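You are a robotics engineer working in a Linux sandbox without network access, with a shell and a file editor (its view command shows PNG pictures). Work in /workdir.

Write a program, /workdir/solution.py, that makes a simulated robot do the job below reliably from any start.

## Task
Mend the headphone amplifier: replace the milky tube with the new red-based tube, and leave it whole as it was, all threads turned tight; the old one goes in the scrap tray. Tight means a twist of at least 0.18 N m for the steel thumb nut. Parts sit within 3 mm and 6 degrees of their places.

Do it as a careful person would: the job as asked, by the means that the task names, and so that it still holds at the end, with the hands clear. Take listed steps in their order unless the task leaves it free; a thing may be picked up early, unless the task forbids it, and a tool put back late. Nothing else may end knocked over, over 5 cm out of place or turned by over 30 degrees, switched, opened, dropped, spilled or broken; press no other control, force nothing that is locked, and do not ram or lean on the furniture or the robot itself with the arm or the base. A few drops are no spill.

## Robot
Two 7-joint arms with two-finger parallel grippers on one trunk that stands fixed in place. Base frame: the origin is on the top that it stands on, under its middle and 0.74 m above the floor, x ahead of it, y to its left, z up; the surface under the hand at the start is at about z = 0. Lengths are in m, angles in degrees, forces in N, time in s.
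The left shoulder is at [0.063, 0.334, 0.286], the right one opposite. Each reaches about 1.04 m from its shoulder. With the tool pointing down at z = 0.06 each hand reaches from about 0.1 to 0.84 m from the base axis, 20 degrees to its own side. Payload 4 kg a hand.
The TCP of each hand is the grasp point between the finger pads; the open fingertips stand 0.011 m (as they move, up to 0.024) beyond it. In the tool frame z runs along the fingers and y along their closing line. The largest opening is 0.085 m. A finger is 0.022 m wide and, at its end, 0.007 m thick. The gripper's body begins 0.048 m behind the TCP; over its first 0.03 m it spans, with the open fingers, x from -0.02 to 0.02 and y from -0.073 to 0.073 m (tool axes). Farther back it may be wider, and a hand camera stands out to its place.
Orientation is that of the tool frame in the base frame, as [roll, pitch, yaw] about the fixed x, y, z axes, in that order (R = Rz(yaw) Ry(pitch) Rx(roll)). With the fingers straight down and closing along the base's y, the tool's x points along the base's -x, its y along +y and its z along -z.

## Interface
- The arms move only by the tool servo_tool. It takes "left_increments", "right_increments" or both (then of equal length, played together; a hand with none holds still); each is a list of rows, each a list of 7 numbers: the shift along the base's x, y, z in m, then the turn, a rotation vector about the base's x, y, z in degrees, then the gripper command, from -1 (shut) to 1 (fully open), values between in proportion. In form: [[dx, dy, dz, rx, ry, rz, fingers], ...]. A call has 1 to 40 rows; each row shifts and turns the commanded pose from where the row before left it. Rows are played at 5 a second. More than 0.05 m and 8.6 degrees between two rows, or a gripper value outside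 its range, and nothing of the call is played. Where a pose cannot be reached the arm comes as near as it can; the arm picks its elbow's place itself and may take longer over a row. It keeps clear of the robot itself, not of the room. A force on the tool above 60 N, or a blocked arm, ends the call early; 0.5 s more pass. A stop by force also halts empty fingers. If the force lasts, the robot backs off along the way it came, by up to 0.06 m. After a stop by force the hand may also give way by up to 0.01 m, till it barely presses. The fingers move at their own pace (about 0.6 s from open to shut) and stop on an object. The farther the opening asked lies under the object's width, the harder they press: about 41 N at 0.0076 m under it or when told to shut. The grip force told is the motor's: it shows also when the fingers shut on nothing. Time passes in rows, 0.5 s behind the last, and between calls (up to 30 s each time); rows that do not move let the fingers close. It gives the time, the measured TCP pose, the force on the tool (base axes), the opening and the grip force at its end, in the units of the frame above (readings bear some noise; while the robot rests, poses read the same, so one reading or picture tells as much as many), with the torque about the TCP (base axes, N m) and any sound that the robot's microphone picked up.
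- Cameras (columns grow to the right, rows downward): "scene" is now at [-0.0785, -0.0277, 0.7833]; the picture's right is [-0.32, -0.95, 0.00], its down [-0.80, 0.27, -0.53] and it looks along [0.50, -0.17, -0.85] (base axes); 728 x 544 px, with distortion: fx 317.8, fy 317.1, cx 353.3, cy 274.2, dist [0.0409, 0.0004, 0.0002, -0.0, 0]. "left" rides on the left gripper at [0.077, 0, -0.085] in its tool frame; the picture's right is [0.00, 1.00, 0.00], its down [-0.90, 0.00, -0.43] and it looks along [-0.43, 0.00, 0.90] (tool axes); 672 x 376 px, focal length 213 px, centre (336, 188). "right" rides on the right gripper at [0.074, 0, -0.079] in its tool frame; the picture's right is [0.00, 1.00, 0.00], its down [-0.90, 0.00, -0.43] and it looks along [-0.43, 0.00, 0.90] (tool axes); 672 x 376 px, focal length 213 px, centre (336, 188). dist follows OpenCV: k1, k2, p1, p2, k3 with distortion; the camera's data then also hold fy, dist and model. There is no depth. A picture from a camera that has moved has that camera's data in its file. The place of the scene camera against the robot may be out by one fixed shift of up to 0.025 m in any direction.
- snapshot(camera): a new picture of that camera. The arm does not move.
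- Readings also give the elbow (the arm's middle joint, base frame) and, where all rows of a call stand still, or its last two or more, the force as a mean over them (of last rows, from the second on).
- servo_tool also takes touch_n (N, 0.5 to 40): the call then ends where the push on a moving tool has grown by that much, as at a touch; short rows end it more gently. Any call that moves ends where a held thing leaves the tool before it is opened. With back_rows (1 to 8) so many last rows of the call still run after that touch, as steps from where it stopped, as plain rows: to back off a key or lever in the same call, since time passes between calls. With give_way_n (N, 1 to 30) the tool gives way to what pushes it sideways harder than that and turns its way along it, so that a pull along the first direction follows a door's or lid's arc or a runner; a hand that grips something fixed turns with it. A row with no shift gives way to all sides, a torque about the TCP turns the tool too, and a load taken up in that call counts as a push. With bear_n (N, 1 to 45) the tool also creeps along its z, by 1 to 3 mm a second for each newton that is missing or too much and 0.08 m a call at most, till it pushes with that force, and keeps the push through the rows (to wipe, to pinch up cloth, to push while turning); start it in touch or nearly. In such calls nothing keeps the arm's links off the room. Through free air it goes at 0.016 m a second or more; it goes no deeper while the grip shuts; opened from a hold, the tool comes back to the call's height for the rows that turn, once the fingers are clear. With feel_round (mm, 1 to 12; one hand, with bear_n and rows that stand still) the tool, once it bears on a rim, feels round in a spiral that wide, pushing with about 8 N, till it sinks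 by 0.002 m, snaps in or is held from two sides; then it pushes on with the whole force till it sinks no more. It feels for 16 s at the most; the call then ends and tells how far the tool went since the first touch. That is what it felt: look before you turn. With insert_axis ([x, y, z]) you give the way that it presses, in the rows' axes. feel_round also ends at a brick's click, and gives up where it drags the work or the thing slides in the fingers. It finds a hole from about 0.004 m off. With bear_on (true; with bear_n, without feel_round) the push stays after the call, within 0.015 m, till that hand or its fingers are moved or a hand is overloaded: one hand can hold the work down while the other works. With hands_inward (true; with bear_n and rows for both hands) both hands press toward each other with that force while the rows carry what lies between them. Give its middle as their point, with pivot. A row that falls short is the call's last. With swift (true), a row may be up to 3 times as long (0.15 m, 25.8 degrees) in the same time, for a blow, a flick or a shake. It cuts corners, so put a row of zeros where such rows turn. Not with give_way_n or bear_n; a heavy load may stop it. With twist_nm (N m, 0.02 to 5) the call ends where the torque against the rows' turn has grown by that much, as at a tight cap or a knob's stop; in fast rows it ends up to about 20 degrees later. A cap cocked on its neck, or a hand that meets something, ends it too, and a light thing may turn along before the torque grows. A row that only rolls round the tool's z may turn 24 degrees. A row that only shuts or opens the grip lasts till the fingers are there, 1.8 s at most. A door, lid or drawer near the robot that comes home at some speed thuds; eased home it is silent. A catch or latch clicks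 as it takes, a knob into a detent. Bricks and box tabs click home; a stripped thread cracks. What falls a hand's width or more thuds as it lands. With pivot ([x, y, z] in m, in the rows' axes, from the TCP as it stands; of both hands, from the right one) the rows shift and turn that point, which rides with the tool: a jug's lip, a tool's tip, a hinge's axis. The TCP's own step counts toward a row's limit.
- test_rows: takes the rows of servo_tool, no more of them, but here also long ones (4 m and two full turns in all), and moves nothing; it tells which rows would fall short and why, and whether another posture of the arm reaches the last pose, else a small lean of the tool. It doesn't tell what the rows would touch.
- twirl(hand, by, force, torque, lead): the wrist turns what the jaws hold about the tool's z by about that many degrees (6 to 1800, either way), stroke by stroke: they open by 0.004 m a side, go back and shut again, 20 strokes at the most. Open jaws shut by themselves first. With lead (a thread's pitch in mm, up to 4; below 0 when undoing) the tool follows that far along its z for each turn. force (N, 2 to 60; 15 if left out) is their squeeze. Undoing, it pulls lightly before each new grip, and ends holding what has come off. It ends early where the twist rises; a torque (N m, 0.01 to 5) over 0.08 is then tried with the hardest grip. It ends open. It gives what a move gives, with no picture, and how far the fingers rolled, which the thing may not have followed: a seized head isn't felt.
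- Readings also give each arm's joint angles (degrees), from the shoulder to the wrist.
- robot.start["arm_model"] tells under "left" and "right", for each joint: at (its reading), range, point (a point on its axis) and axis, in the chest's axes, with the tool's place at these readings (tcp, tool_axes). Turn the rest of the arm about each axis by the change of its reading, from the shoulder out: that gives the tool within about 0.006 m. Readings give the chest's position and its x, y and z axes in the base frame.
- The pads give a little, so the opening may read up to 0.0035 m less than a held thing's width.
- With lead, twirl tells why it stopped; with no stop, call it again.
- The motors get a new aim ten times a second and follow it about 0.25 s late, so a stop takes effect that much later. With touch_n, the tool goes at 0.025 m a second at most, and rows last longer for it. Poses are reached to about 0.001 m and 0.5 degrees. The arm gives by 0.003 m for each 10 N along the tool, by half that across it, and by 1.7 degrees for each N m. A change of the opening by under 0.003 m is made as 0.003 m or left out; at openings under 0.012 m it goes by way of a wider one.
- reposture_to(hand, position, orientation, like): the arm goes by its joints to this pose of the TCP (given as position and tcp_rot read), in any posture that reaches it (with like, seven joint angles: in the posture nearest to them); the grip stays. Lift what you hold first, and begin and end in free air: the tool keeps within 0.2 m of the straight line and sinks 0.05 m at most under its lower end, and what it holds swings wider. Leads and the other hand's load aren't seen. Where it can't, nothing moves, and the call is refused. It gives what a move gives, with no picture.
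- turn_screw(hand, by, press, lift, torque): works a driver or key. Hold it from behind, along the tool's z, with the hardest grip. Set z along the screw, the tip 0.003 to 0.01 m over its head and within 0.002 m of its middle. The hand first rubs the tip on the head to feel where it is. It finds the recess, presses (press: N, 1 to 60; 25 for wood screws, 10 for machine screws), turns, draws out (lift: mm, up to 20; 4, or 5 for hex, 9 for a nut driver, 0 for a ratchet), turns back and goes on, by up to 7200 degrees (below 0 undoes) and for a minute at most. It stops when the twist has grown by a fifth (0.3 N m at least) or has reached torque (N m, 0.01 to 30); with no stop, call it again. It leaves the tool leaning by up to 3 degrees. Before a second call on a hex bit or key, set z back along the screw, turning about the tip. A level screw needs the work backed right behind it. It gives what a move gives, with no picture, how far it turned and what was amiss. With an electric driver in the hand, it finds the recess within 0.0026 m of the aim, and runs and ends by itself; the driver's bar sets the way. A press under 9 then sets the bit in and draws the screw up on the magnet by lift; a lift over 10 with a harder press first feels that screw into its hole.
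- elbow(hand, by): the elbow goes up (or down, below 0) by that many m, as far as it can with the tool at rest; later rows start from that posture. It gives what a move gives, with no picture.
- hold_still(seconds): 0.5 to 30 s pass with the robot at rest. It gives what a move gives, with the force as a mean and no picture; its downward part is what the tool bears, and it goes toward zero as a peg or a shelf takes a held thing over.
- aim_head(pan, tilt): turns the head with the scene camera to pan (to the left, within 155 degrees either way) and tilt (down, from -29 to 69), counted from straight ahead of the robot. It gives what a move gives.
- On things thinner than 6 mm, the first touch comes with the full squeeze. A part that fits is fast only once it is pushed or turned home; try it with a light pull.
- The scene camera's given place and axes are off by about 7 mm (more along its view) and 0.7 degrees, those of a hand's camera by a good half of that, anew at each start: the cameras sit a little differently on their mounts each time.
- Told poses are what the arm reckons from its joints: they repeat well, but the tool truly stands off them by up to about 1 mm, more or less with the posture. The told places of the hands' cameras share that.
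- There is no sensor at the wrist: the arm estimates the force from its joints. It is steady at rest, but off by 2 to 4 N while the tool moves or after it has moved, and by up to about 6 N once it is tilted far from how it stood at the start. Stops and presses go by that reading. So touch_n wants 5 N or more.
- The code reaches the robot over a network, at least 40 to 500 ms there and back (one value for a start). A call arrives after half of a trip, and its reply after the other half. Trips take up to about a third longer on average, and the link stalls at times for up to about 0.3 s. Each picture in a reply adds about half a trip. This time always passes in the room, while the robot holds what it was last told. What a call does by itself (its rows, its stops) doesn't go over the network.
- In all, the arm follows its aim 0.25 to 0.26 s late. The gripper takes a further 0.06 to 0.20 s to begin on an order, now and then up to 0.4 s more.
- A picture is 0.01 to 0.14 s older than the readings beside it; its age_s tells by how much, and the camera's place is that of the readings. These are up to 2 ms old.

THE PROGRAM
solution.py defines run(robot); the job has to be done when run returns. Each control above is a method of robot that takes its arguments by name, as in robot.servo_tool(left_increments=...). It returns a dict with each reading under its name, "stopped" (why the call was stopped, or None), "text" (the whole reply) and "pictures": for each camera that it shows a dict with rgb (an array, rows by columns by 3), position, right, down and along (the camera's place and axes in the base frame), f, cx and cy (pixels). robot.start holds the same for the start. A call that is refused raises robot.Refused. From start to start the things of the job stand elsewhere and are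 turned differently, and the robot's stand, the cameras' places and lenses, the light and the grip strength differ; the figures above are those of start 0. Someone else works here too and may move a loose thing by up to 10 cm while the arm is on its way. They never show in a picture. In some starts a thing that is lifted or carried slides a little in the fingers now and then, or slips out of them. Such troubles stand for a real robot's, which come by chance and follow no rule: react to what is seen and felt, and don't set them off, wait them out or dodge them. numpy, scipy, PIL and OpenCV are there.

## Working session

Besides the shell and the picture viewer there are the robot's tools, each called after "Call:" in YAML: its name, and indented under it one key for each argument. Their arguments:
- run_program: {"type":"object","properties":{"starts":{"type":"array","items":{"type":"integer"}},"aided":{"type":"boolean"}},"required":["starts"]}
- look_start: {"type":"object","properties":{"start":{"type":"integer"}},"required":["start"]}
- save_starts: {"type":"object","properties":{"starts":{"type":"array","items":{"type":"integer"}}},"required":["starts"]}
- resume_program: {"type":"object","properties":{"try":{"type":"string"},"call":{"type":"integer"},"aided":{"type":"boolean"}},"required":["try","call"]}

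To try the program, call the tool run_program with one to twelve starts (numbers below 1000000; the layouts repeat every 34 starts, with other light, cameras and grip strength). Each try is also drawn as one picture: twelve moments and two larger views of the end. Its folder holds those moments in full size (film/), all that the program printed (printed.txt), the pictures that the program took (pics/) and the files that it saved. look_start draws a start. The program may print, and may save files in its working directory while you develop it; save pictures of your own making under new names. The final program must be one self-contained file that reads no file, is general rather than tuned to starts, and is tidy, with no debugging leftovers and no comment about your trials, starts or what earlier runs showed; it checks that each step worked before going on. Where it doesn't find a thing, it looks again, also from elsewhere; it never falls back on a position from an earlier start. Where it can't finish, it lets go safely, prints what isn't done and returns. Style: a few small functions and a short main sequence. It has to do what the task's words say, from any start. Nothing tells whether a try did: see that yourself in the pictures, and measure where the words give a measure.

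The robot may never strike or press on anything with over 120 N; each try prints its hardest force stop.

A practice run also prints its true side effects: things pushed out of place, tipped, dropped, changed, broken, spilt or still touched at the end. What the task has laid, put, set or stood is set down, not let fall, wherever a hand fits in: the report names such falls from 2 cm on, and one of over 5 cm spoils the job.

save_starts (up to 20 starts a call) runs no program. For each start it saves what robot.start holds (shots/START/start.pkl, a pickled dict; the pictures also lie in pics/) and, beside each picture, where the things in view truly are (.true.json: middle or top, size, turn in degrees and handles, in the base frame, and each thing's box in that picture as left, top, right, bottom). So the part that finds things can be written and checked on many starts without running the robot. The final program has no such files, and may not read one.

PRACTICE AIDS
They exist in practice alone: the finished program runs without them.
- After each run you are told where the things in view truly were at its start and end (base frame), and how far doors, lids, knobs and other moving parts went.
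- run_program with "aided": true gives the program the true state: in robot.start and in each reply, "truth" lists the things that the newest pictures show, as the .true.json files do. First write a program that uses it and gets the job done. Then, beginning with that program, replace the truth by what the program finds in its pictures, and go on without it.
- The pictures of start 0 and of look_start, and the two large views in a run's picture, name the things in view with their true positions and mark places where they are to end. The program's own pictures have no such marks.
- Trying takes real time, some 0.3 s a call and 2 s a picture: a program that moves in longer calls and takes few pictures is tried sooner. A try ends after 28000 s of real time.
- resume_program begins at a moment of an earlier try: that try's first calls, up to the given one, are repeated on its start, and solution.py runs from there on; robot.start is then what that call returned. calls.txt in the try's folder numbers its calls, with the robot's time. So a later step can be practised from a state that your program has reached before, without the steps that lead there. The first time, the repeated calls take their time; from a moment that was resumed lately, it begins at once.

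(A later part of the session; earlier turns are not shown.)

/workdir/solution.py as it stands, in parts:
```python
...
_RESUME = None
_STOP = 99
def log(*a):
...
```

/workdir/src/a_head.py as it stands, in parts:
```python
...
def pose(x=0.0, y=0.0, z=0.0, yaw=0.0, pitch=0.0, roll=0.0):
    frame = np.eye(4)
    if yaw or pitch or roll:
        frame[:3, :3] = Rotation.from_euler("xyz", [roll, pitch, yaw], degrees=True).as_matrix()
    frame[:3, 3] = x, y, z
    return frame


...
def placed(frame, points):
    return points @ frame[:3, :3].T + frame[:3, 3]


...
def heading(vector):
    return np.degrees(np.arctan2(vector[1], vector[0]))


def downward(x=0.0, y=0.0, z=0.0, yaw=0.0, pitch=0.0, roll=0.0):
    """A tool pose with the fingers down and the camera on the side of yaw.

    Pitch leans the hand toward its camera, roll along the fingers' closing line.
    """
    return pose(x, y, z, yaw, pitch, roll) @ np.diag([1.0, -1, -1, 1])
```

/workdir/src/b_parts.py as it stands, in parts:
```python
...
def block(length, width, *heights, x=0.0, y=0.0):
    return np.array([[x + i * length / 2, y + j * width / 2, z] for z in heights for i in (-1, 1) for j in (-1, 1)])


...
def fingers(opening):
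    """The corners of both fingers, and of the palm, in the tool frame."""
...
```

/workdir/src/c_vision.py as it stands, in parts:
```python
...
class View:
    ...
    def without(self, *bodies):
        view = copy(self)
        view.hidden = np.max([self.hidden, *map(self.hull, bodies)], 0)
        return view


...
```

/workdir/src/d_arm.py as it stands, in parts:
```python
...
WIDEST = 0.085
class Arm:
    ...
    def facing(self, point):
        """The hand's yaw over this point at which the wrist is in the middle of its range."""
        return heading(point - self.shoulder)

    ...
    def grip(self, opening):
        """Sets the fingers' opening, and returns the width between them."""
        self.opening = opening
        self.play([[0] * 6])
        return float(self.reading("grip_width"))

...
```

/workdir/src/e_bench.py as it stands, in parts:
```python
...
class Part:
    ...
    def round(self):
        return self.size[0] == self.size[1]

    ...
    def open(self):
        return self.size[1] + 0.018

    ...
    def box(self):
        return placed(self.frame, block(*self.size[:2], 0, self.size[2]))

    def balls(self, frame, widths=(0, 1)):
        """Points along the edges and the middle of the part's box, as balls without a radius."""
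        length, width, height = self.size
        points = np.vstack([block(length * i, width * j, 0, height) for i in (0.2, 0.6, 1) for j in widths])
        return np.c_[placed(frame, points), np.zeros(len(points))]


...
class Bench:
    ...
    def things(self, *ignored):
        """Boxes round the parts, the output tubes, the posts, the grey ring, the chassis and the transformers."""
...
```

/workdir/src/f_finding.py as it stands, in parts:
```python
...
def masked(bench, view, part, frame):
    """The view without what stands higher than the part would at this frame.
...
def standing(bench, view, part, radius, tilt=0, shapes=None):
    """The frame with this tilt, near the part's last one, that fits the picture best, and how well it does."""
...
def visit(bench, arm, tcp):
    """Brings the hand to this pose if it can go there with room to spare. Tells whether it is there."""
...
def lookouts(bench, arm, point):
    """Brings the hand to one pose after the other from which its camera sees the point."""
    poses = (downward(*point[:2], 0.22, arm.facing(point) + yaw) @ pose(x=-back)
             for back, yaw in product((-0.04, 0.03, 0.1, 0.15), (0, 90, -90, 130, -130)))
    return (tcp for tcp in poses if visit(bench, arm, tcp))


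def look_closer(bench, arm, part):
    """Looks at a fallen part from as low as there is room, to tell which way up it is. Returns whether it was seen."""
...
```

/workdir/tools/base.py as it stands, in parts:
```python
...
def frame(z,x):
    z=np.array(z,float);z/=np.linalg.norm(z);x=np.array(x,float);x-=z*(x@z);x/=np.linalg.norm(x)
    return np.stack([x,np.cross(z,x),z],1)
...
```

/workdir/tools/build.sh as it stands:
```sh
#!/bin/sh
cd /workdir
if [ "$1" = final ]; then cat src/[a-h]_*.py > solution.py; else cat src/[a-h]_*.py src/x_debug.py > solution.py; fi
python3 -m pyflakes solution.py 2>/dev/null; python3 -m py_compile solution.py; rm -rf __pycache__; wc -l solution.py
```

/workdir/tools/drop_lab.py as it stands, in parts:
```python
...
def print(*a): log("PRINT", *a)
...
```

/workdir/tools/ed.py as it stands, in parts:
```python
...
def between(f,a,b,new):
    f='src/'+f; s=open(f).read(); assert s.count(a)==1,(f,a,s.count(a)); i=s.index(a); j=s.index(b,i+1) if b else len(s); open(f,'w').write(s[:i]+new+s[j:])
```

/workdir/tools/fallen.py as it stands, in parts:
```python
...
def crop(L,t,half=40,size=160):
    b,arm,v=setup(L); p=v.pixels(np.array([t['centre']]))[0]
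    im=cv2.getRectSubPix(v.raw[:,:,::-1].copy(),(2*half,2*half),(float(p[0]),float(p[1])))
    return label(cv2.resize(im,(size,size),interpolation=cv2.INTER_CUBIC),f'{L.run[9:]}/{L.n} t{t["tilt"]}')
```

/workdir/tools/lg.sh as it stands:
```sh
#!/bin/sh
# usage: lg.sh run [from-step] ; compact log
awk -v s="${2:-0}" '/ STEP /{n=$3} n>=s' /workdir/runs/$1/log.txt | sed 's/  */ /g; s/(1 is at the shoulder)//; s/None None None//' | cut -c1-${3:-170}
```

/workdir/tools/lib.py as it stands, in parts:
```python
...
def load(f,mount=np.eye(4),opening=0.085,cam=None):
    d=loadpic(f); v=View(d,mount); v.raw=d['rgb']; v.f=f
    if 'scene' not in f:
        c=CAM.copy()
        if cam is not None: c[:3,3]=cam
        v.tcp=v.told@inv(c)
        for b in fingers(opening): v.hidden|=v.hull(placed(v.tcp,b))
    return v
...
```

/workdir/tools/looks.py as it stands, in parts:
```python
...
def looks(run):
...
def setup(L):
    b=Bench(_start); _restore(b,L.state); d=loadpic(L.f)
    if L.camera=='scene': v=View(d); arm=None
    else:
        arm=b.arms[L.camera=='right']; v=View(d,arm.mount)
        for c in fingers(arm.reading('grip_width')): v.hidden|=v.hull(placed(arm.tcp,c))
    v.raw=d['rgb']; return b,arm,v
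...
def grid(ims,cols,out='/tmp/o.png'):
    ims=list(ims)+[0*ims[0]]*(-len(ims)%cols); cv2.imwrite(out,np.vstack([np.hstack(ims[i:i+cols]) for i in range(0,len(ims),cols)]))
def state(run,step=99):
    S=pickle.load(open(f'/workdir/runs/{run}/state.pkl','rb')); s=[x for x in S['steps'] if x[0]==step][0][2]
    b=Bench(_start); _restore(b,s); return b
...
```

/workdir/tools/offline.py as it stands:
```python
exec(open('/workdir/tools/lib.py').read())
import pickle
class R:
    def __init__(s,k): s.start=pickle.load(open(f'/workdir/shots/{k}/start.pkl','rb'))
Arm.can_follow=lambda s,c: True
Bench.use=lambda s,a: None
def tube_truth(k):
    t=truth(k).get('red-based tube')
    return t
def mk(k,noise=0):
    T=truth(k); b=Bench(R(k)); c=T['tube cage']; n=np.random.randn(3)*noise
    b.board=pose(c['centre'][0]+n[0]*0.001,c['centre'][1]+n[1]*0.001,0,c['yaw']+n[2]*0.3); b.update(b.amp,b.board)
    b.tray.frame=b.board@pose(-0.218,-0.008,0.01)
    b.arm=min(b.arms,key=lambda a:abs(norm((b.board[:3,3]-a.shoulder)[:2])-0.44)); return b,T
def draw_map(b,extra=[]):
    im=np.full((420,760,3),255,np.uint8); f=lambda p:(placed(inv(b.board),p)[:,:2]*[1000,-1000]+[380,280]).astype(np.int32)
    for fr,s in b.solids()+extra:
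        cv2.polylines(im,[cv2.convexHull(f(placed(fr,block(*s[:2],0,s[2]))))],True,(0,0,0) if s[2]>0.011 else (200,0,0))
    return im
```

```bash
cd /workdir && cat tools/looks.py tools/resume.py tools/fallen.py; ls runs/055_start78 runs/055_start78/pics | head -40; grep -n "left the tool" runs/055_start78/calls.txt
```

```text
exec(open('/workdir/tools/offline.py').read())
import warnings; warnings.simplefilter('ignore')
_src=open('/workdir/src/x_debug.py').read()
exec(_src[_src.index('def _restore'):_src.index('class _Proxy')]); exec(_src[_src.index('_NAMES ='):_src.index('def _sh(')])
class Look: pass
_start=R(0)
def looks(run):
    d=f'/workdir/runs/{run}'; S=pickle.load(open(d+'/state.pkl','rb'))
    files=[f for f in sorted(glob.glob(d+'/pics/*.png'),key=lambda f:int(f.split('/')[-1].split('_')[0])) if not f.split('/')[-1].startswith('000_')]
    snaps=[l.split()[0] for l in open(d+'/calls.txt') if 'snapshot' in l]
    byn={int(f.split('/')[-1].split('_')[0]):f for f in files}
    out=[]
    for i,(l,f) in enumerate(zip(S['looks'],files)):
        L=Look(); L.n=i+1; L.run=run; L.f=f; L.__dict__.update(l); out.append(L)
    if len(files)!=len(S['looks']): print('!!',run,len(files),len(S['looks']))
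    return out
def setup(L):
    b=Bench(_start); _restore(b,L.state); d=loadpic(L.f)
    if L.camera=='scene': v=View(d); arm=None
    else:
        arm=b.arms[L.camera=='right']; v=View(d,arm.mount)
        for c in fingers(arm.reading('grip_width')): v.hidden|=v.hull(placed(arm.tcp,c))
    v.raw=d['rgb']; return b,arm,v
def tr(L,name,near=None):
    ts=[t for t in L.truth if t['name']==_NAMES.get(name,name) and 'centre' in t]
    if not ts: return None
    return min(ts,key=lambda t:norm(t['centre']-near)) if near is not None else ts[0]
def label(im,t):
    cv2.putText(im,t,(3,14),0,0.5,(0,255,255),1); return im
def grid(ims,cols,out='/tmp/o.png'):
    ims=list(ims)+[0*ims[0]]*(-len(ims)%cols); cv2.imwrite(out,np.vstack([np.hstack(ims[i:i+cols]) for i in range(0,len(ims),cols)]))
def state(run,step=99):
    S=pickle.load(open(f'/workdir/runs/{run}/state.pkl','rb')); s=[x for x in S['steps'] if x[0]==step][0][2]
    b=Bench(_start); _restore(b,s); return b
def why(b,arm,tcp,opening=0.05,*ign):
    balls=hand_balls(opening); balls[:,:3]=placed(tcp,balls[:,:3]); j=arm.joints(tcp)
    return f"{show(inv(b.board)@tcp).round()} gap {gap(balls,b.solids(*ign))*1000:.1f} low {(balls[:,2]-balls[:,3]).min()*1000:.0f} q {j.round()}"
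import sys,pickle,subprocess
run,step=sys.argv[1],int(sys.argv[2])
S=pickle.load(open(f'/workdir/runs/{run}/state.pkl','rb')); s=[x for x in S['steps'] if x[0]==step][0]
subprocess.run('/workdir/tools/build.sh')
t=open('/workdir/solution.py').read().replace('_RESUME = None',f'_RESUME = ({int(sys.argv[3]) if len(sys.argv)>3 else step}, {pickle.dumps(s[2])!r})')
open('/workdir/solution.py','w').write(t)
calls=[l.split() for l in open(f'/workdir/runs/{run}/calls.txt')]
print('call',[c for c in calls if float(c[1])<=s[1]+0.051][-1], s[1], s[3:])
exec(open('/workdir/tools/looks.py').read())
import collections
def samples(runs,name,per=3):
    out=[]
    for run in runs:
        cnt=collections.Counter()
        for L in looks(run):
            if L.camera=='scene' or L.state is None or L.state['board'] is None or 'locate' not in ' '.join(L.where): continue
            if any(a['load'] for a in L.state['arms'].values()): continue
            for t in L.truth:
                if t['name']==name and 'centre' in t:
                    names=[n for n in L.state['parts'] if _NAMES[n]==name and not L.state['parts'][n][1]]
                    if not names: continue
                    n=min(names,key=lambda n:norm(L.state['parts'][n][0][:2,3]-t['centre'][:2]))
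                    if norm(L.state['parts'][n][0][:2,3]-t['centre'][:2])>0.1: continue
                    if any(L.state['parts'][m][1] and norm(L.state['parts'][m][0][:2,3]-t['centre'][:2])<0.01 for m in L.state['parts'] if _NAMES[m]==name): continue
                    a=L.state['arms'][L.camera]['reply']; 
                    if norm(np.array(a[L.camera+'_position'][:2])-t['centre'][:2])>0.16: continue
                    key=(tuple(np.round(t['centre'],2)),t['tilt']//20)
                    pk=(key,tuple(np.round(a[L.camera+'_position'],2)),round(a[L.camera+'_tcp_rot'][2]/20))
                    if cnt[pk] or cnt[key]>=per: continue
                    cnt[key]+=1; cnt[pk]+=1; out.append((L,n,t))
    return out
RUNS=[f'048_start{s}' for s in (0,1,2,3,4,10,11,12)]+['047_start42','047_start45']
def crop(L,t,half=40,size=160):
    b,arm,v=setup(L); p=v.pixels(np.array([t['centre']]))[0]
    im=cv2.getRectSubPix(v.raw[:,:,::-1].copy(),(2*half,2*half),(float(p[0]),float(p[1])))
    return label(cv2.resize(im,(size,size),interpolation=cv2.INTER_CUBIC),f'{L.run[9:]}/{L.n} t{t["tilt"]}')
runs/055_start78:
calls.txt
film
film.png
log.txt
pics
printed.txt
solution.py
state.pkl

runs/055_start78/pics:
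000_left.json
000_left.png
000_right.json
000_right.png
000_scene.json
000_scene.png
005_left.json
005_left.png
006_right.json
006_right.png
008_scene.json
008_scene.png
013_right.json
013_right.png
017_right.json
017_right.png
021_right.json
021_right.png
024_right.json
024_right.png
028_right.json
028_right.png
039_left.json
039_left.png
054_left.json
054_left.png
064_right.json
064_right.png
066_right.json
```

```bash
cd /workdir && cat > /tmp/a.py <<'E'
exec(open('/workdir/tools/fallen.py').read())
ims=[]
for L in looks('055_start78')[15:60]:
    if L.camera=='scene': continue
    ts=[t for t in L.truth if t['name']=='steel thumb nut' and t['tilt']>45]
    if ts: ims.append(crop(L,ts[0],45,200))
print(len(ims), ts)
grid(ims[:18],6)
E
python3 /tmp/a.py; sed -n 125,150p runs/055_start78/calls.txt | cut -c1-150
```

```text
43 [{'name': 'steel thumb nut', 'centre': [0.227, 0.194, 0.164], 'size': [0.026, 0.026, 0.015], 'yaw': 45.0, 'tilt': 90, 'foot_top_z': [0.15, 0.178]}]
125 346.0 s servo_tool
126 349.6 s servo_tool
127 353.1 s servo_tool
128 356.5 s servo_tool
129 360.0 s servo_tool
130 364.0 s servo_tool
131 364.9 s servo_tool
132 365.7 s servo_tool
133 369.9 s servo_tool
134 370.8 s servo_tool
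135 375.5 s servo_tool
136 376.3 s servo_tool
137 380.5 s servo_tool
138 381.4 s servo_tool
139 385.8 s servo_tool
140 386.8 s servo_tool
141 390.1 s servo_tool
142 391.0 s servo_tool
143 392.8 s servo_tool
144 393.0 s test_rows
145 394.7 s servo_tool
146 397.8 s elbow
147 400.9 s servo_tool
148 401.1 s snapshot
149 403.6 s test_rows
150 406.7 s servo_tool
```

View /tmp/o.png

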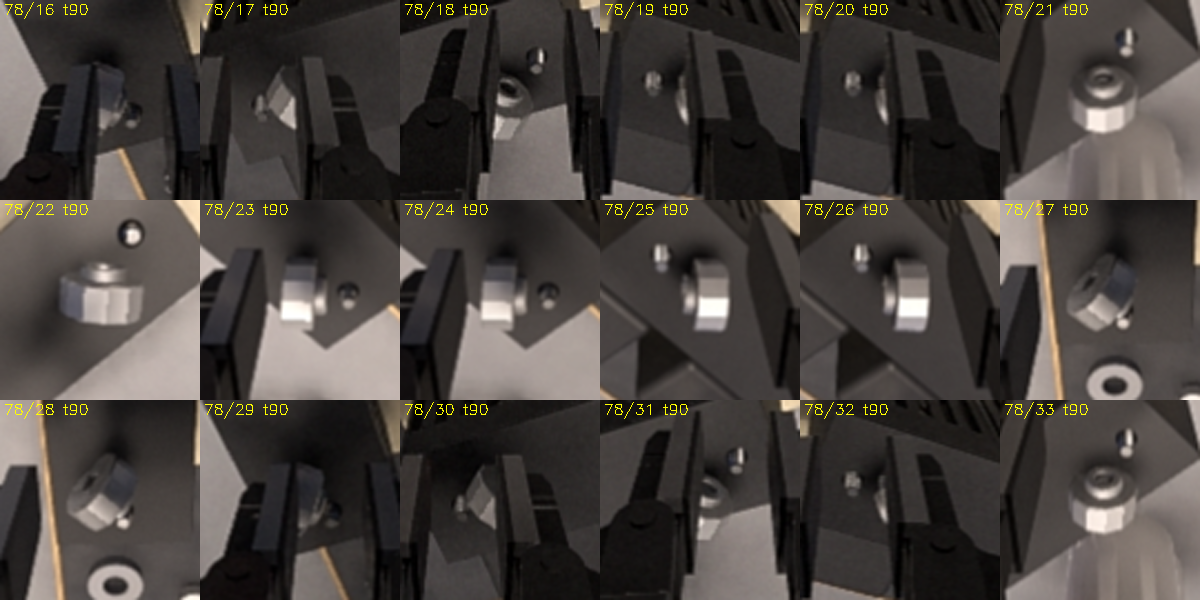

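```bash
cd /workdir && cat tools/ed.py tools/offline.py | head -50; cat tools/labelled.py | head -60; cat tools/drop_lab.py
```

```text
import os; os.chdir('/workdir')
def sub(f,a,b):
    f='src/'+f; s=open(f).read(); assert s.count(a)==1,(f,a,s.count(a)); open(f,'w').write(s.replace(a,b))
def between(f,a,b,new):
    f='src/'+f; s=open(f).read(); assert s.count(a)==1,(f,a,s.count(a)); i=s.index(a); j=s.index(b,i+1) if b else len(s); open(f,'w').write(s[:i]+new+s[j:])
exec(open('/workdir/tools/lib.py').read())
import pickle
class R:
    def __init__(s,k): s.start=pickle.load(open(f'/workdir/shots/{k}/start.pkl','rb'))
Arm.can_follow=lambda s,c: True
Bench.use=lambda s,a: None
def tube_truth(k):
    t=truth(k).get('red-based tube')
    return t
def mk(k,noise=0):
    T=truth(k); b=Bench(R(k)); c=T['tube cage']; n=np.random.randn(3)*noise
    b.board=pose(c['centre'][0]+n[0]*0.001,c['centre'][1]+n[1]*0.001,0,c['yaw']+n[2]*0.3); b.update(b.amp,b.board)
    b.tray.frame=b.board@pose(-0.218,-0.008,0.01)
    b.arm=min(b.arms,key=lambda a:abs(norm((b.board[:3,3]-a.shoulder)[:2])-0.44)); return b,T
def draw_map(b,extra=[]):
    im=np.full((420,760,3),255,np.uint8); f=lambda p:(placed(inv(b.board),p)[:,:2]*[1000,-1000]+[380,280]).astype(np.int32)
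    for fr,s in b.solids()+extra:
        cv2.polylines(im,[cv2.convexHull(f(placed(fr,block(*s[:2],0,s[2]))))],True,(0,0,0) if s[2]>0.011 else (200,0,0))
    return im
exec(open('/workdir/tools/fallen.py').read())
def labelled():
    out=[]
    for s in (0,1,2,3,4,10):
        run=f'052_start{s}'; D=pickle.load(open(f'/workdir/runs/{run}/data.pkl','rb')); Ls=looks(run)
        # the lab's own snapshots are counted in both lists
        for d in D:
            L=Ls[d['pic']-1]; size=0.015 if 'nut' in d['name'] else 0.076
            c=placed(d['frame'],np.array([0,0,size/2])); t=tr(L,d['name'],c)
            if t is None or norm(t['centre']-c)>0.01: continue
            out.append((L,d['name'],t,d))
    return out


# ================================================================ drop experiments
_rng = np.random.default_rng()
def _truth_of(bench, part):
    twins = [t.frame[:3, 3] for t in bench.parts if t.shapes is part.shapes and t is not part]
    ts = [t for t in _S["truth"] if t["name"] == _NAMES[part.name] and "centre" in t and all(norm((t["centre"] - w)[:2]) > 0.015 for w in twins)]
    return ts[0] if ts else None
_locate = locate
def locate(bench, arm, part, *a):
    r = _locate(bench, arm, part, *a)
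    if part.fallen:
        t = _truth_of(bench, part); log(f"   LOC #{_S['pic']}", part.name, r, part.tilt, "true", t and t["tilt"], _err(part, part.frame))
    return r
def lab_drop(bench, part, lo, hi):
    arm = bench.arm
    goal, hold = plan(bench, arm, part, on_the_mat)
    take(bench, arm, part, hold)
    arm.move(raised(arm.tcp, 0.025), 0.004)
    seat = bench.amp.frame @ part.seat; way = (goal[:3, 3] - seat[:3, 3]) * [1, 1, 0]; far = norm(way); way /= far
    d = _rng.uniform(lo, max(far - hi, lo)); p = seat[:3, 3] + way * (d - 0.04)
    bench.travel(arm, downward(*p[:2], 0.195 + part.grip, arm.facing(p)))
    arm.load = None; part.fallen = True; part.frame = pose(*(p + way * 0.04)[:2], 0)
    g = 2 * arm.opening / WIDEST - 1; arm.opening = part.open
    row = [float(x) for x in way * 0.02] + [0, 0, 0]
    arm.reply = bench.robot.servo_tool(**{arm.side + "_increments": [row + [g]] + [row + [2 * part.open / WIDEST - 1]] * 4})
    bench.robot.hold_still(seconds=1)
    with suppress(Trouble): find(bench, part)
    t = _truth_of(bench, part)
    log("LAB dropped", part.name, round(d * 1000), "->", t and t["tilt"], t and (placed(inv(bench.board), np.array(t["centre"])) * 1000).round(), "seen as", part.tilt)
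    if not (part.upright and arrived(bench, part, on_the_mat)): transfer(bench, part, on_the_mat)
    t = _truth_of(bench, part); log("LAB recovered", part.name, t and t["tilt"])
def lab(bench, parts, n, lo, hi):
    parts = list(parts)
    for k in range(n):
        if parts:
            part = parts[k % len(parts)]
            try: lab_drop(bench, part, lo, hi)
            except (Trouble, TypeError) as e:
                log("LAB failed", part.name, e); parts.remove(part)
                with suppress(Trouble): unload(bench)
def open_the_amplifier(bench):
    bench.cage_spot, _ = plan(bench, bench.arm, bench.cage, on_the_mat) or (None, None)
    for part in bench.nuts: transfer(bench, part, on_the_mat)
    lab(bench, bench.nuts, 4, 0.06, 0.0)
    for part in (bench.cage, bench.bar, bench.shield): transfer(bench, part, on_the_mat)
    lab(bench, [bench.shield], 2, 0.13, 0.0)
    raise Trouble("lab over")
def print(*a): log("PRINT", *a)
_bring = bring
def bring(bench, part, goals):
    try: _bring(bench, part, goals); _S["noway"] = 0
    except Trouble as e:
        _S["noway"] = _S.get("noway", 0) + 1
        if _S["noway"] >= 3: _S["noway"] = 0; raise TypeError(str(e))
        raise
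```

```bash
cd /workdir && cat > /tmp/e.py <<'E'
exec(open('/workdir/tools/ed.py').read())
between('f_finding.py','def masked(','def standing(','''def masked(bench, view, part, frame):
    """The view without what stands higher than the part would at this frame.

    Steel parts on their sides look too much like the chassis, so below the dark tops they are sought on the open mat only.
    """
    if part is bench.amp:
        return view.without(*(other.box() for other in bench.parts[1:] if other.frame is not None and not other.seated))
    top = part.balls(frame)[:, 2].max()
    if part.other_ways_up and abs(frame[2, 2]) < 0.5 and top < 0.115:
        top = 0
    return view.without(*(placed(other, block(*size[:2], max(top - other[2, 3], 0), size[2]))
                          for other, size in bench.things(part) if other[2, 3] + size[2] > top + 0.004))


''')
between('f_finding.py','def lookouts(','def look_closer(','''def lookouts(bench, arm, point):
    """Brings the hand to one pose after the other from which its camera sees the point between the open fingers."""
    for back, yaw in product((-0.04, 0.03, 0.1, 0.15), (0, 90, -90, 130, -130)):
        if visit(bench, arm, downward(*point[:2], 0.22, arm.facing(point) + yaw) @ pose(x=-back)):
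            yield arm.grip(WIDEST)


''')
E
python3 /tmp/e.py; cat tools/lib.py | head -20; cat > /tmp/a.py <<'E'
exec(open('/workdir/tools/fallen.py').read())
import time
Ls=looks('055_start78')
for n in (21,22,23,25,27,33,34):
    L=Ls[n-1]; b,arm,v=setup(L); p=b.nuts[1]; p.fallen=True
    if n not in (22,34): p.frame=pose(0.2331,0.1776,0,0)
    t=[t for t in L.truth if t['name']=='steel thumb nut' and t['tilt']>45][0]
    out=[]
    for way in ((),*p.other_ways_up):
        f,s=standing(b,v,p,0.13 if n not in (22,34) else 0.06,*way); c=placed(f,np.array([0,0,0.0075]))
        out.append(f"{s:.2f} {((c-t['centre'])*1000).round()} {heading(f[:3,2]):.0f}")
    print(n,L.camera,out)
E
python3 /tmp/a.py
```

```text
import json,glob,sys,time,re
import numpy as np,cv2
np.set_printoptions(precision=4,suppress=True,linewidth=200)
for _f in sorted(glob.glob(__import__('os').environ.get('SRC','/workdir/src')+'/[a-h]_*.py')): exec(compile(open(_f).read(),_f,'exec'))
sys.path.insert(0,'/workdir/tools')
from sheet import sheet
CAM=np.eye(4); CAM[:3,:3]=Rotation.from_matrix(np.array([[0,1,0],[-0.903,0,-0.43],[-0.43,0,0.903]]).T).as_matrix(); CAM[:3,3]=0.0755,0,-0.082
def loadpic(f):
    d=json.load(open(f[:-4]+'.json')); d['rgb']=cv2.imread(f)[:,:,::-1].copy(); return d
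def load(f,mount=np.eye(4),opening=0.085,cam=None):
    d=loadpic(f); v=View(d,mount); v.raw=d['rgb']; v.f=f
    if 'scene' not in f:
        c=CAM.copy()
        if cam is not None: c[:3,3]=cam
        v.tcp=v.told@inv(c)
        for b in fingers(opening): v.hidden|=v.hull(placed(v.tcp,b))
    return v
def draw(v,items,k=2,reach=1.5,crop=None):
    im=cv2.resize(np.ascontiguousarray(v.raw[:,:,::-1]),None,fx=k,fy=k,interpolation=cv2.INTER_CUBIC)
    for shapes,fr in items:
21 left ['0.32 [-2.  1. -6.] 0', '0.12 [  9. -15.   0.] 0', '0.20 [  8. -53. -96.] 0']
22 left ['0.21 [-1.  0. -6.] 0', '0.45 [ 2. -2.  0.] 137', '0.21 [-2.  0. -6.] 60']
23 left ['0.13 [  7. -15.  -6.] 0', '0.41 [4. 2. 0.] 135', '0.13 [  5. -17.  -6.] 0']
25 left ['0.12 [  8. -15.  -6.] 0', '0.49 [-3. -1.  0.] 138', '0.10 [ 11. -16.  -6.] 0']
27 left ['0.10 [  4. -13.  -6.] 0', '0.29 [ 71.  66. -36.] 100', '0.12 [  2. -15.  -6.] 0']
33 left ['0.36 [-3.  1. -6.] 0', '0.27 [-120.   98. -151.] -20', '0.23 [102. -47. -96.] 0']
34 left ['0.27 [ 52. -42. -96.] 0', '0.47 [ 2. -2.  0.] 138', '0.27 [ 53. -43. -96.] 60']
```

```bash
cd /workdir && python3 tools/resume.py 055_start78 5
```

```text
1464 solution.py
call ['93', '271.9', 's', 'servo_tool'] 271.9 (94,)
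```

```bash
cd /workdir && sed -i 's/^_STOP = 99/_STOP = 6/' solution.py && sed -n 92,97p runs/055_start78/calls.txt
```

```text
92 270.2 s servo_tool
93 271.9 s servo_tool
94 272.0 s snapshot
95 272.8 s test_rows
96 274.2 s servo_tool
97 277.3 s servo_tool
```

Call:
resume_program:
  try: "055_start78"
  call: 93
  aided: true

```text
start 78: the program ran to its end; ended at 585 s after 142 calls; force stops 0; side effects: none; picture: runs/056_start78/film.png
truly, at the start (base frame, m): tube shield middle [0.233, 0.25, 0.097], turned -90.0 degrees; tube cage middle [0.233, 0.25, 0.105], turned -90.0 degrees; red-based tube middle [0.074, -0.073, 0.014], turned -141.0 degrees; steel thumb nut middle [0.233, 0.322, 0.158], turned -90.0 degrees; steel thumb nut middle [0.233, 0.178, 0.158], turned -90.0 degrees; scrap top [0.225, 0.468, 0.014], turned -90.0 degrees; headphone amplifier middle [0.265, 0.25, 0.085], turned -90.0 degrees; amp leaflet middle [0.593, -0.15, 0.133], turned -90.0 degrees; black project board middle [0.31, 0.25, 0.011], turned -90.0 degrees; blue tape carton middle [0.615, 0.51, 0.009], turned -93.0 degrees; scrap tray middle [0.225, 0.468, 0.023], turned -90.0 degrees
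truly, at the end (base frame, m): tube shield middle [0.232, 0.249, 0.097], turned -90.0 degrees; retainer bar middle [0.232, 0.249, 0.142], turned -90.0 degrees; tube cage middle [0.288, 0.075, 0.056], turned 180.0 degrees; output tube middle [0.232, 0.291, 0.096], turned -90.0 degrees; output tube middle [0.233, 0.207, 0.096], turned -90.0 degrees; red-based tube middle [0.364, -0.014, 0.046], turned -75.0 degrees; steel thumb nut middle [0.289, -0.016, 0.018], turned -165.0 degrees; steel thumb nut middle [0.393, 0.152, 0.018], turned 47.0 degrees; scrap top [0.225, 0.468, 0.014], turned -90.0 degrees; orange patch plug middle [0.1, 0.813, 0.006], turned 0.0 degrees; orange patch plug middle [0.14, 0.813, 0.006], turned 0.0 degrees; white patch plug middle [0.0, 0.813, 0.006], turned 0.0 degrees; scrap tray middle [0.225, 0.468, 0.023], turned -90.0 degrees; blue patch lead middle [0.05, 0.857, 0.003]; purple patch lead middle [0.19, 0.858, 0.003]; white patch plug middle [-0.04, 0.813, 0.006], turned 0.0 degrees
the right thumb nut slipped out of the fingers
Stopped: practice stop. Not done: open the amplifier, scrap the milky 
end 7 cpu 47
```

```bash
cd /workdir && tools/lg.sh 056_start78 5 170 | head -50
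```

```text
[0] STEP 5 transfer right thumb nut
[0] plan right right thumb nut on_the_mat 0.85 top_h 265.0 175.0 10.0 / 0 0 180 hold 0.0 0.0 26.0 / 180 0 90 cpu 1.0
[277] #1 standing amplifier sup 0.88 0.5 -0.7 0.0 / 0 0 0 err [-0.6 -0.5 -0.5] yaw 0.3 
[281] #2 standing amplifier sup 0.88 0.4 -0.9 0.0 / 0 0 0 err [-0.8 -0.4 -0.5] yaw 0.3 
[290] took 0.026 33.2 q [ 82. 38. 20. 79. -13. 66. -60.] F [ 0.7 0.8 -0.6]
[382] free? False 0.1823 [ 1.6 1.3 -7.2]
[392] free? False 0.1833 [ 0.6 -1.3 -9.2]
[404] free? True 0.1891 [-1.6 1.3 -1.7]
[406] slide servo_tool right thumb nut [-13. 13. -29.] tilt 90 z 0.193
[406] ! servo_tool ['stopped in row 7 (right hand): the held thing left the tool; the commanded pose is now the measured one'] [0.2321, 0.1778, 0.2115] [1.5, -2.4, -1.1] 
[406] PRINT Trying again: the right thumb nut slipped out of the fingers
[415] #3 standing right thumb nut sup 0.22 75.3 -18.9 151.0 / 0 0 161 err [ -3.6 -15.5 -5.5] tilt 90 
[415] #3 standing right thumb nut sup 0.21 -0.5 80.7 128.0 / 150 90 0 err [ 92.1 67. -36. ] tilt 90 cpu 1.4
[415] #3 standing right thumb nut sup 0.25 75.1 -18.8 166.0 / 180 0 -19 err [ -3.6 -15.3 -5.5] tilt 90 
[419] #4 standing right thumb nut sup 0.10 74.4 -16.3 151.0 / 0 0 161 err [ -1. -14.6 -5.5] tilt 90 
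[419] #4 standing right thumb nut sup 0.47 64.6 -8.0 164.0 / 148 90 0 err [3.3 1.6 0. ] tilt 90 
[419] #4 standing right thumb nut sup 0.11 76.1 -16.5 166.0 / 180 0 -19 err [ -1.2 -16.3 -5.5] tilt 90 
[419] plan right right thumb nut on_the_mat 0.85 tippi None 
[419] plan left right thumb nut on_the_mat 0.85 tippi None 
[419] plan right right thumb nut handy_for_tipping 0.97 roomy 192.0 92.2 24.0 / 105 90 0 hold -16.2 0.3 0.6 / -0 68 -1 cpu 13.5
[445] took 0.026 33.5 q [ 84. 33. 34. 96. -48. 55. -86.] F [1.6 1.4 0.8]
[460] push True from 192.2 92.9 113.5 / -154 90 100 to 192.1 92.2 23.2 / -179 90 75 F [0.6 0.5 3.8]
[460] let go right thumb nut 192.2 91.9 23.2 / -179 90 75 F [0.6 0.5 3.8] w 0.026
[468] #5 standing right thumb nut sup 0.18 191.6 86.9 10.0 / 0 0 -105 err [ 2.4 -4.6 -5.5] tilt 90 
[468] #5 standing right thumb nut sup 0.49 190.1 92.2 23.0 / 106 90 0 err [ 0.5 -1. 0. ] tilt 90 cpu 1.3
[468] #5 standing right thumb nut sup 0.20 192.4 85.8 25.0 / 180 0 75 err [ 1.3 -5.5 -5.5] tilt 90 
[474] #6 standing right thumb nut sup 0.12 188.5 85.4 10.0 / 0 0 -99 err [ 0.9 -1.6 -5.5] tilt 90 
[474] #6 standing right thumb nut sup 0.63 189.4 92.0 23.0 / 106 90 0 err [ 0.3 -0.3 0. ] tilt 90 
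[474] #6 standing right thumb nut sup 0.15 191.7 86.7 25.0 / 180 0 81 err [ 2.2 -4.8 -5.5] tilt 90 
[474] plan right right thumb nut on_the_mat 0.85 tippi None cpu 2.4
[474] plan left right thumb nut on_the_mat 0.85 tippi None 
[474] plan right right thumb nut handy_for_tipping 0.97 roomy None cpu 11.0
[474] plan left right thumb nut handy_for_tipping 0.97 roomy None cpu 5.9
[474] plan right right thumb nut on_the_mat 0.97 tippi 100.0 160.0 10.0 / 0 0 180 hold -14.6 0.0 26.2 / 180 -50 0 
[508] took 0.0253 24.2 q [ 84. 49. 0. 105. 55. 49. 34.] F [ 0.3 -1.2 1.3]
[524] push True from 100.8 160.5 99.3 / -0 0 180 to 99.5 161.4 10.0 / 0 0 180 F [ 1.7 -1.5 1.8]
[524] let go right thumb nut 99.4 160.8 10.0 / 0 0 180 F [ 1.7 -1.5 1.8] w 0.0253
[536] #7 standing right thumb nut sup 0.83 99.0 160.3 10.0 / 0 0 180 err [ 0.6 -0.9 -0.5] 
[536] #7 standing right thumb nut sup 0.23 107.7 157.7 23.0 / -152 90 0 err [ 1.5 -2.9 5. ] 
[536] #7 standing right thumb nut sup 0.67 100.2 159.4 25.0 / 180 0 -0 err [-0.2 -2.1 -0.5] 
[543] #8 standing right thumb nut sup 0.85 98.7 160.2 10.0 / 0 0 180 err [ 0.5 -0.6 -0.5] 
[543] #8 standing right thumb nut sup 0.18 99.1 154.6 23.0 / -89 90 0 err [ 2.4 -1.1 5. ] 
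[543] #8 standing right thumb nut sup 0.71 99.1 160.9 25.0 / 180 0 0 err [ 1.2 -1. -0.5] 
[543] STEP 6 transfer cage
[543] plan right cage on_the_mat 0.85 top_h 175.0 55.0 10.0 / 0 0 -90 hold 0.0 0.0 86.0 / 180 0 180 
[548] #9 standing amplifier sup 0.81 0.9 -0.4 0.0 / 0 0 0 err [ 0.7 0.1 -0.5] yaw 0.3 
[550] #10 standing amplifier sup 0.79 0.7 -0.3 0.0 / 0 0 0 err [ 0.9 0.3 -0.5] yaw 0.3 
[554] took 0.056 33.5 q [ 82. 48. 18. 64. -15. 70. 27.] F [-0.8 0.2 2. ]
[569] push True from 174.7 54.7 99.5 / -0 -0 -90 to 173.9 55.1 10.1 / -0 0 -90 F [0.9 0. 1. ]
[569] let go cage 174.4 55.4 10.1 / -0 0 -90 F [0.9 0. 1. ] w 0.056
```

```bash
cd /workdir && cat > /tmp/a.py <<'E'
import glob,re,pickle,numpy as np
for d in sorted(glob.glob('/workdir/runs/0[45][5-9]_start*')+glob.glob('/workdir/runs/051_start*')):
    try: S=pickle.load(open(d+'/state.pkl','rb'))
    except Exception: continue
    log=open(d+'/log.txt').read()
    if 'LAB' in log or 'Done' not in log: continue
    holds=re.findall(r'plan \w+ shield (\w+) \S+ \S+ .*/ \S+ \S+ (\S+) hold .*/ \S+ \S+ (\S+)',log)
    ys=[];
    for L in S['looks']:
        if L['state'] is None or L['state']['board'] is None: continue
        B=L['state']['board']; by=np.degrees(np.arctan2(B[1,0],B[0,0]))
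        for t in L['truth']:
            if t['name']=='tube shield' and 'yaw' in t:
                y=round((t['yaw']-by+180)%360-180)
                if not ys or abs(y-ys[-1])>2: ys.append(y)
    print(d[-11:],[h[1:] for h in holds],ys)
E
python3 /tmp/a.py
```

```text
046_start24 [('0', '0'), ('-0', '0')] [-1]
046_start34 [('-0', '0'), ('0', '0')] [-1, 9]
046_start35 [('0', '0'), ('1', '0')] [0]
046_start36 [('30', '180'), ('1', '180')] [0, 30, 1]
046_start37 [('0', '0'), ('-0', '0')] [0]
046_start38 [('0', '0'), ('1', '0')] [0]
046_start39 [('-0', '0'), ('-0', '0')] [1, 4]
046_start40 [('0', '0'), ('1', '0')] [-1, 8]
046_start41 [('-0', '0'), ('-0', '0')] [0]
/046_start8 [('0', '0'), ('-0', '0')] [0]
/046_start9 [('0', '0'), ('-0', '0')] [0, 5]
047_start29 [('-0', '0'), ('-0', '0')] [0]
047_start40 [('0', '0'), ('0', '0')] [-1]
047_start43 [('0', '0'), ('-0', '0')] [0]
047_start44 [('-90', '180'), ('0', '180')] [0, -90, 0]
047_start46 [('0', '0'), ('0', '0')] [0]
047_start47 [('0', '0'), ('0', '0')] [0, 8]
047_start48 [('0', '0'), ('-0', '0')] [-1]
047_start49 [('-90', '180'), ('0', '180')] [0, -90, 0]
047_start50 [('0', '0'), ('-0', '0')] [0]
047_start51 [('0', '0'), ('0', '0')] [0]
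049_start42 [('0', '0'), ('-0', '0')] [0]
049_start45 [('0', '0'), ('-0', '0')] [0]
049_start52 [('0', '0'), ('-0', '0')] [-1]
049_start53 [('0', '0'), ('-0', '0')] [0, -6]
049_start54 [('-0', '0'), ('0', '0')] [0]
049_start55 [('-90', '180'), ('90', '90')] [0, -90, 1]
049_start56 [('-0', '0'), ('0', '0')] [0]
049_start57 [('0', '0'), ('0', '0')] [0]
049_start58 [('-0', '0'), ('0', '0')] [0, 6]
049_start59 [('-0', '0'), ('0', '0')] [0]
049_start60 [('-0', '0'), ('0', '0')] [0]
049_start61 [('0', '0'), ('0', '0')] [1]
051_start62 [('-0', '0'), ('0', '0')] [0]
051_start63 [('-0', '0'), ('-0', '0')] [1]
051_start64 [('0', '0'), ('-0', '0')] [0]
051_start65 [('-0', '0'), ('0', '0')] [0]
051_start66 [('0', '0'), ('0', '0')] [0]
051_start67 [('-0', '0'), ('-0', '0')] [0]
051_start69 [('0', '0'), ('-0', '0')] [-1]
051_start70 [('0', '180'), ('0', '180')] [0]
051_start72 [('0', '0'), ('0', '0')] [0, 8, 14]
051_start73 [('0', '0'), ('0', '0')] [-1]
055_start68 [('0', '0'), ('0', '0')] [0, 8]
055_start71 [('0', '0'), ('0', '0')] [0, 11]
055_start74 [('0', '0'), ('0', '0')] [-1]
055_start75 [('-0', '0'), ('-0', '0')] [0]
055_start76 [('0', '0'), ('-0', '0')] [0]
055_start77 [('0', '0'), ('-0', '0')] [0]
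055_start79 [('-0', '0'), ('-0', '0')] [0]
055_start80 [('-0', '0'), ('0', '0')] [0]
055_start81 [('-0', '0'), ('-0', '0')] [0]
055_start82 [('-0', '0'), ('-0', '0')] [0]
055_start83 [('-90', '180'), ('1', '180')] [-1, -90, 1]
```

```bash
cd /workdir && cat > /tmp/a.py <<'E'
import glob,re,pickle,numpy as np
for r in ['055_start71','051_start72','055_start68','047_start47','046_start34','046_start40','049_start53','049_start58']:
    d='/workdir/runs/'+r; S=pickle.load(open(d+'/state.pkl','rb')); ys=[]
    for i,L in enumerate(S['looks']):
        if L['state'] is None or L['state']['board'] is None: continue
        B=L['state']['board']; by=np.degrees(np.arctan2(B[1,0],B[0,0]))
        for t in L['truth']:
            if t['name']=='tube shield' and 'yaw' in t:
                y=round((t['yaw']-by+180)%360-180)
                if not ys or abs(y-ys[-1][0])>1: ys.append((y,i+1,round(L['t']),[s[0] for s in S['steps'] if s[1]<=L['t']][-1],L['where'][-2:],t['centre'][2]))
    print(r,ys)
E
python3 /tmp/a.py; tools/lg.sh 055_start71 8 150 | awk '/STEP 9 /{p=1} /STEP 12 /{p=0} /STEP 13/{p=1} !p'
```

```text
055_start71 [(0, 4, 31, 1, ['survey', 'close_views'], 0.097), (11, 46, 611, 12, ['put_in', 'line_up'], 0.233)]
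051_start72 [(0, 7, 45, 2, ['stand_the_new_tube_up', 'survey'], 0.097), (8, 26, 505, 9, ['arrived', 'locate'], 0.048), (14, 42, 612, 12, ['put_in', 'line_up'], 0.232)]
055_start68 [(0, 7, 43, 2, ['survey', 'close_views'], 0.097), (8, 31, 496, 9, ['arrived', 'locate'], 0.048)]
047_start47 [(0, 7, 44, 2, ['mend', 'survey'], 0.097), (8, 25, 451, 9, ['arrived', 'locate'], 0.048)]
046_start34 [(-1, 7, 44, 2, ['mend', 'survey'], 0.097), (9, 44, 620, 12, ['put_in', 'line_up'], 0.233)]
046_start40 [(-1, 4, 30, 1, ['mend', 'survey'], 0.097), (1, 25, 531, 6, ['arrived', 'locate'], 0.097), (8, 34, 615, 9, ['arrived', 'locate'], 0.048)]
049_start53 [(0, 7, 48, 2, ['mend', 'survey'], 0.097), (-6, 41, 614, 12, ['put_in', 'line_up'], 0.234), (-8, 43, 634, 13, ['arrived', 'locate'], 0.097)]
049_start58 [(0, 4, 32, 1, ['mend', 'survey'], 0.097), (6, 28, 539, 9, ['arrived', 'locate'], 0.048)]
[478] STEP 8 transfer shield
[478] plan left shield on_the_mat 0.85 top_h -140.0 175.0 10.0 / 0 0 0 hold 0.0 0.0 73.0 / 180 0 0 
[480] #26 standing amplifier sup 0.64 0.9 -0.7 0.0 / 0 0 0 err [-0.3 -0.3 -0.5] yaw 0.2 
[482] #27 standing amplifier sup 0.49 0.9 -0.5 0.0 / 0 0 0 err [-0.1 -0.3 -0.5] yaw 0.2 cpu 3.1
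[489] took 0.0379 43.7 q [ 71. 30. -4. 101. 3. 49. 14.] F [-1.2 1.3 1.1]
[503] push True from -140.9 175.1 99.2 / -0 0 0 to -140.0 175.4 10.0 / -0 0 0 F [-1. 0.5 2.1]
[503] let go shield -139.1 174.9 10.0 / 0 0 0 F [-1. 0.5 2.1] w 0.0379
[506] #28 standing shield sup 0.80 -139.0 175.1 10.0 / 0 0 0 err [1. 0.1 0. ] 
[592] STEP 12 transfer shield
[592] plan left shield in_its_seat 0.85 top_h 1.1 -1.9 59.0 / 0 0 0 hold 0.0 0.0 73.0 / 180 0 0 
[597] #43 standing shield sup 0.77 -139.0 174.8 10.0 / 0 0 0 err [0.8 0.1 0. ] 
[599] #44 standing shield sup 0.56 -139.3 174.4 10.0 / 0 0 0 err [0.3 0.4 0. ] 
[603] took 0.0379 44.0 q [ 43. 32. -2. 110. 2. 38. 44.] F [0.8 1. 0.6]
[603] #45 held shield d 0.2 -0.1 73.5 / 180 0 -0 err [-0.2 0.5 0. ] w 0.0379
[611] #46 held shield d -0.0 0.6 73.5 / 180 0 -0 err [-0.2 0.1 -0.3] w 0.0372
[611] #46 standing amplifier sup 0.63 1.0 -0.5 0.0 / 0 0 0 err [-0.1 -0.3 -0.5] yaw 0.2 
[617] push False from 0.2 -0.7 174.8 / -0 0 -0 to -0.2 0.2 95.3 / 0 0 -0 F [0.4 1.8 0.4]
[617] #47 held shield d 0.0 0.1 73.5 / 180 0 -0 err [ 0.3 0.6 -0.7] tilt 1 w 0.0372
[617] #47 standing amplifier sup 0.53 1.2 -0.8 0.0 / 0 0 0 err [-0.5 -0.5 -0.5] yaw 0.2 
[622] push True from -0.3 1.0 95.3 / 0 0 -0 to -0.9 -0.0 58.2 / -0 0 -0 F [0.4 0.5 1. ]
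[622] let go shield 0.3 -0.9 58.2 / -0 0 0 F [0.4 0.5 1. ] w 0.0372
[625] #48 standing amplifier sup 0.63 1.0 -0.8 0.0 / 0 0 0 err [-0.4 -0.3 -0.5] yaw 0.3 
```

```bash
cd /workdir && grep -h "let go shield" runs/0[45]*_start*/log.txt | sed 's/.* w //' | sort | uniq -c; grep "shield" runs/051_start72/log.txt | grep "held\|let go" | cut -c1-130; cat > /tmp/a.py <<'E'
exec(open('/workdir/tools/fallen.py').read())
ims=[]
for L in looks('055_start71'):
    if L.n in (26,27,28,43,44,45,46,48):
        ts=[t for t in L.truth if t['name']=='tube shield']
        if ts:
            t=dict(ts[0]); t['centre']=list(np.array(t['centre'])+[0,0,0.025]); ims.append(crop(L,t,70,300))
grid(ims[:8],4)
E
python3 /tmp/a.py
```

```text
      1 0.0366
      8 0.0367
     19 0.0368
      3 0.0369
      1 0.037
      2 0.0371
      9 0.0372
      1 0.0373
      2 0.0374
      6 0.0375
     18 0.0376
      3 0.0377
      4 0.0378
     19 0.0379
    102 0.038
     49 0.0381
      8 0.0382
      1 0.0396
[502]   let go shield -155.4 174.8 9.8 / 0 0 -0 F [1.9 0.5 2.7] w 0.0376
[604]      #41 held shield d -0.1 0.3 73.1 / 180 0 -0 err [-0.   0.3  0. ] w 0.0376
[612]      #42 held shield d -0.5 0.4 73.7 / 180 0 -0 err [-0.4  0.5 -0.1] w 0.0367
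[618]      #43 held shield d -0.6 0.0 73.6 / 180 0 -0 err [-0.1  0.8 -0.4] w 0.0367
[623]   let go shield 0.3 -0.7 58.4 / -0 0 0 F [ 1.5 -0.3  0.6] w 0.0367
```

View /tmp/o.png

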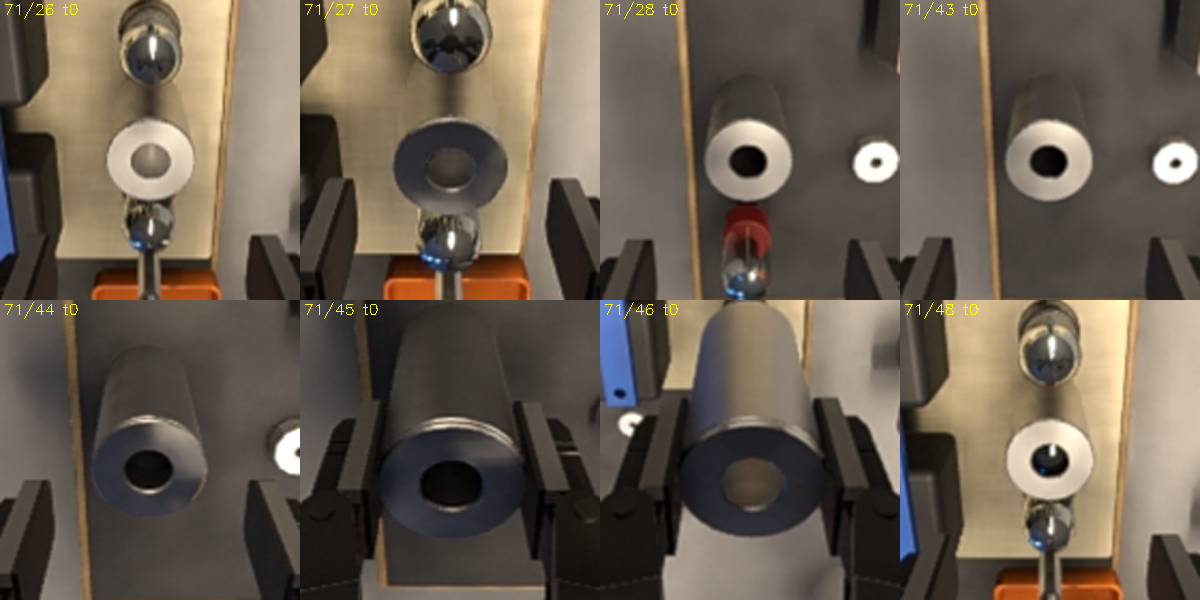

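```bash
cd /workdir && grep -h "LAB dropped\|LAB failed" runs/048*/log.txt runs/053*/log.txt runs/054*/log.txt | sed 's/^\[[0-9]*\] LAB //; s/  */ /g; s/thumb //; s/dropped //' | cut -c1-90 | grep -v " -> 0 " | paste - - | column -t -s$'\t' | cut -c1-170 | head -60
```

```text
bash: column: command not found
```

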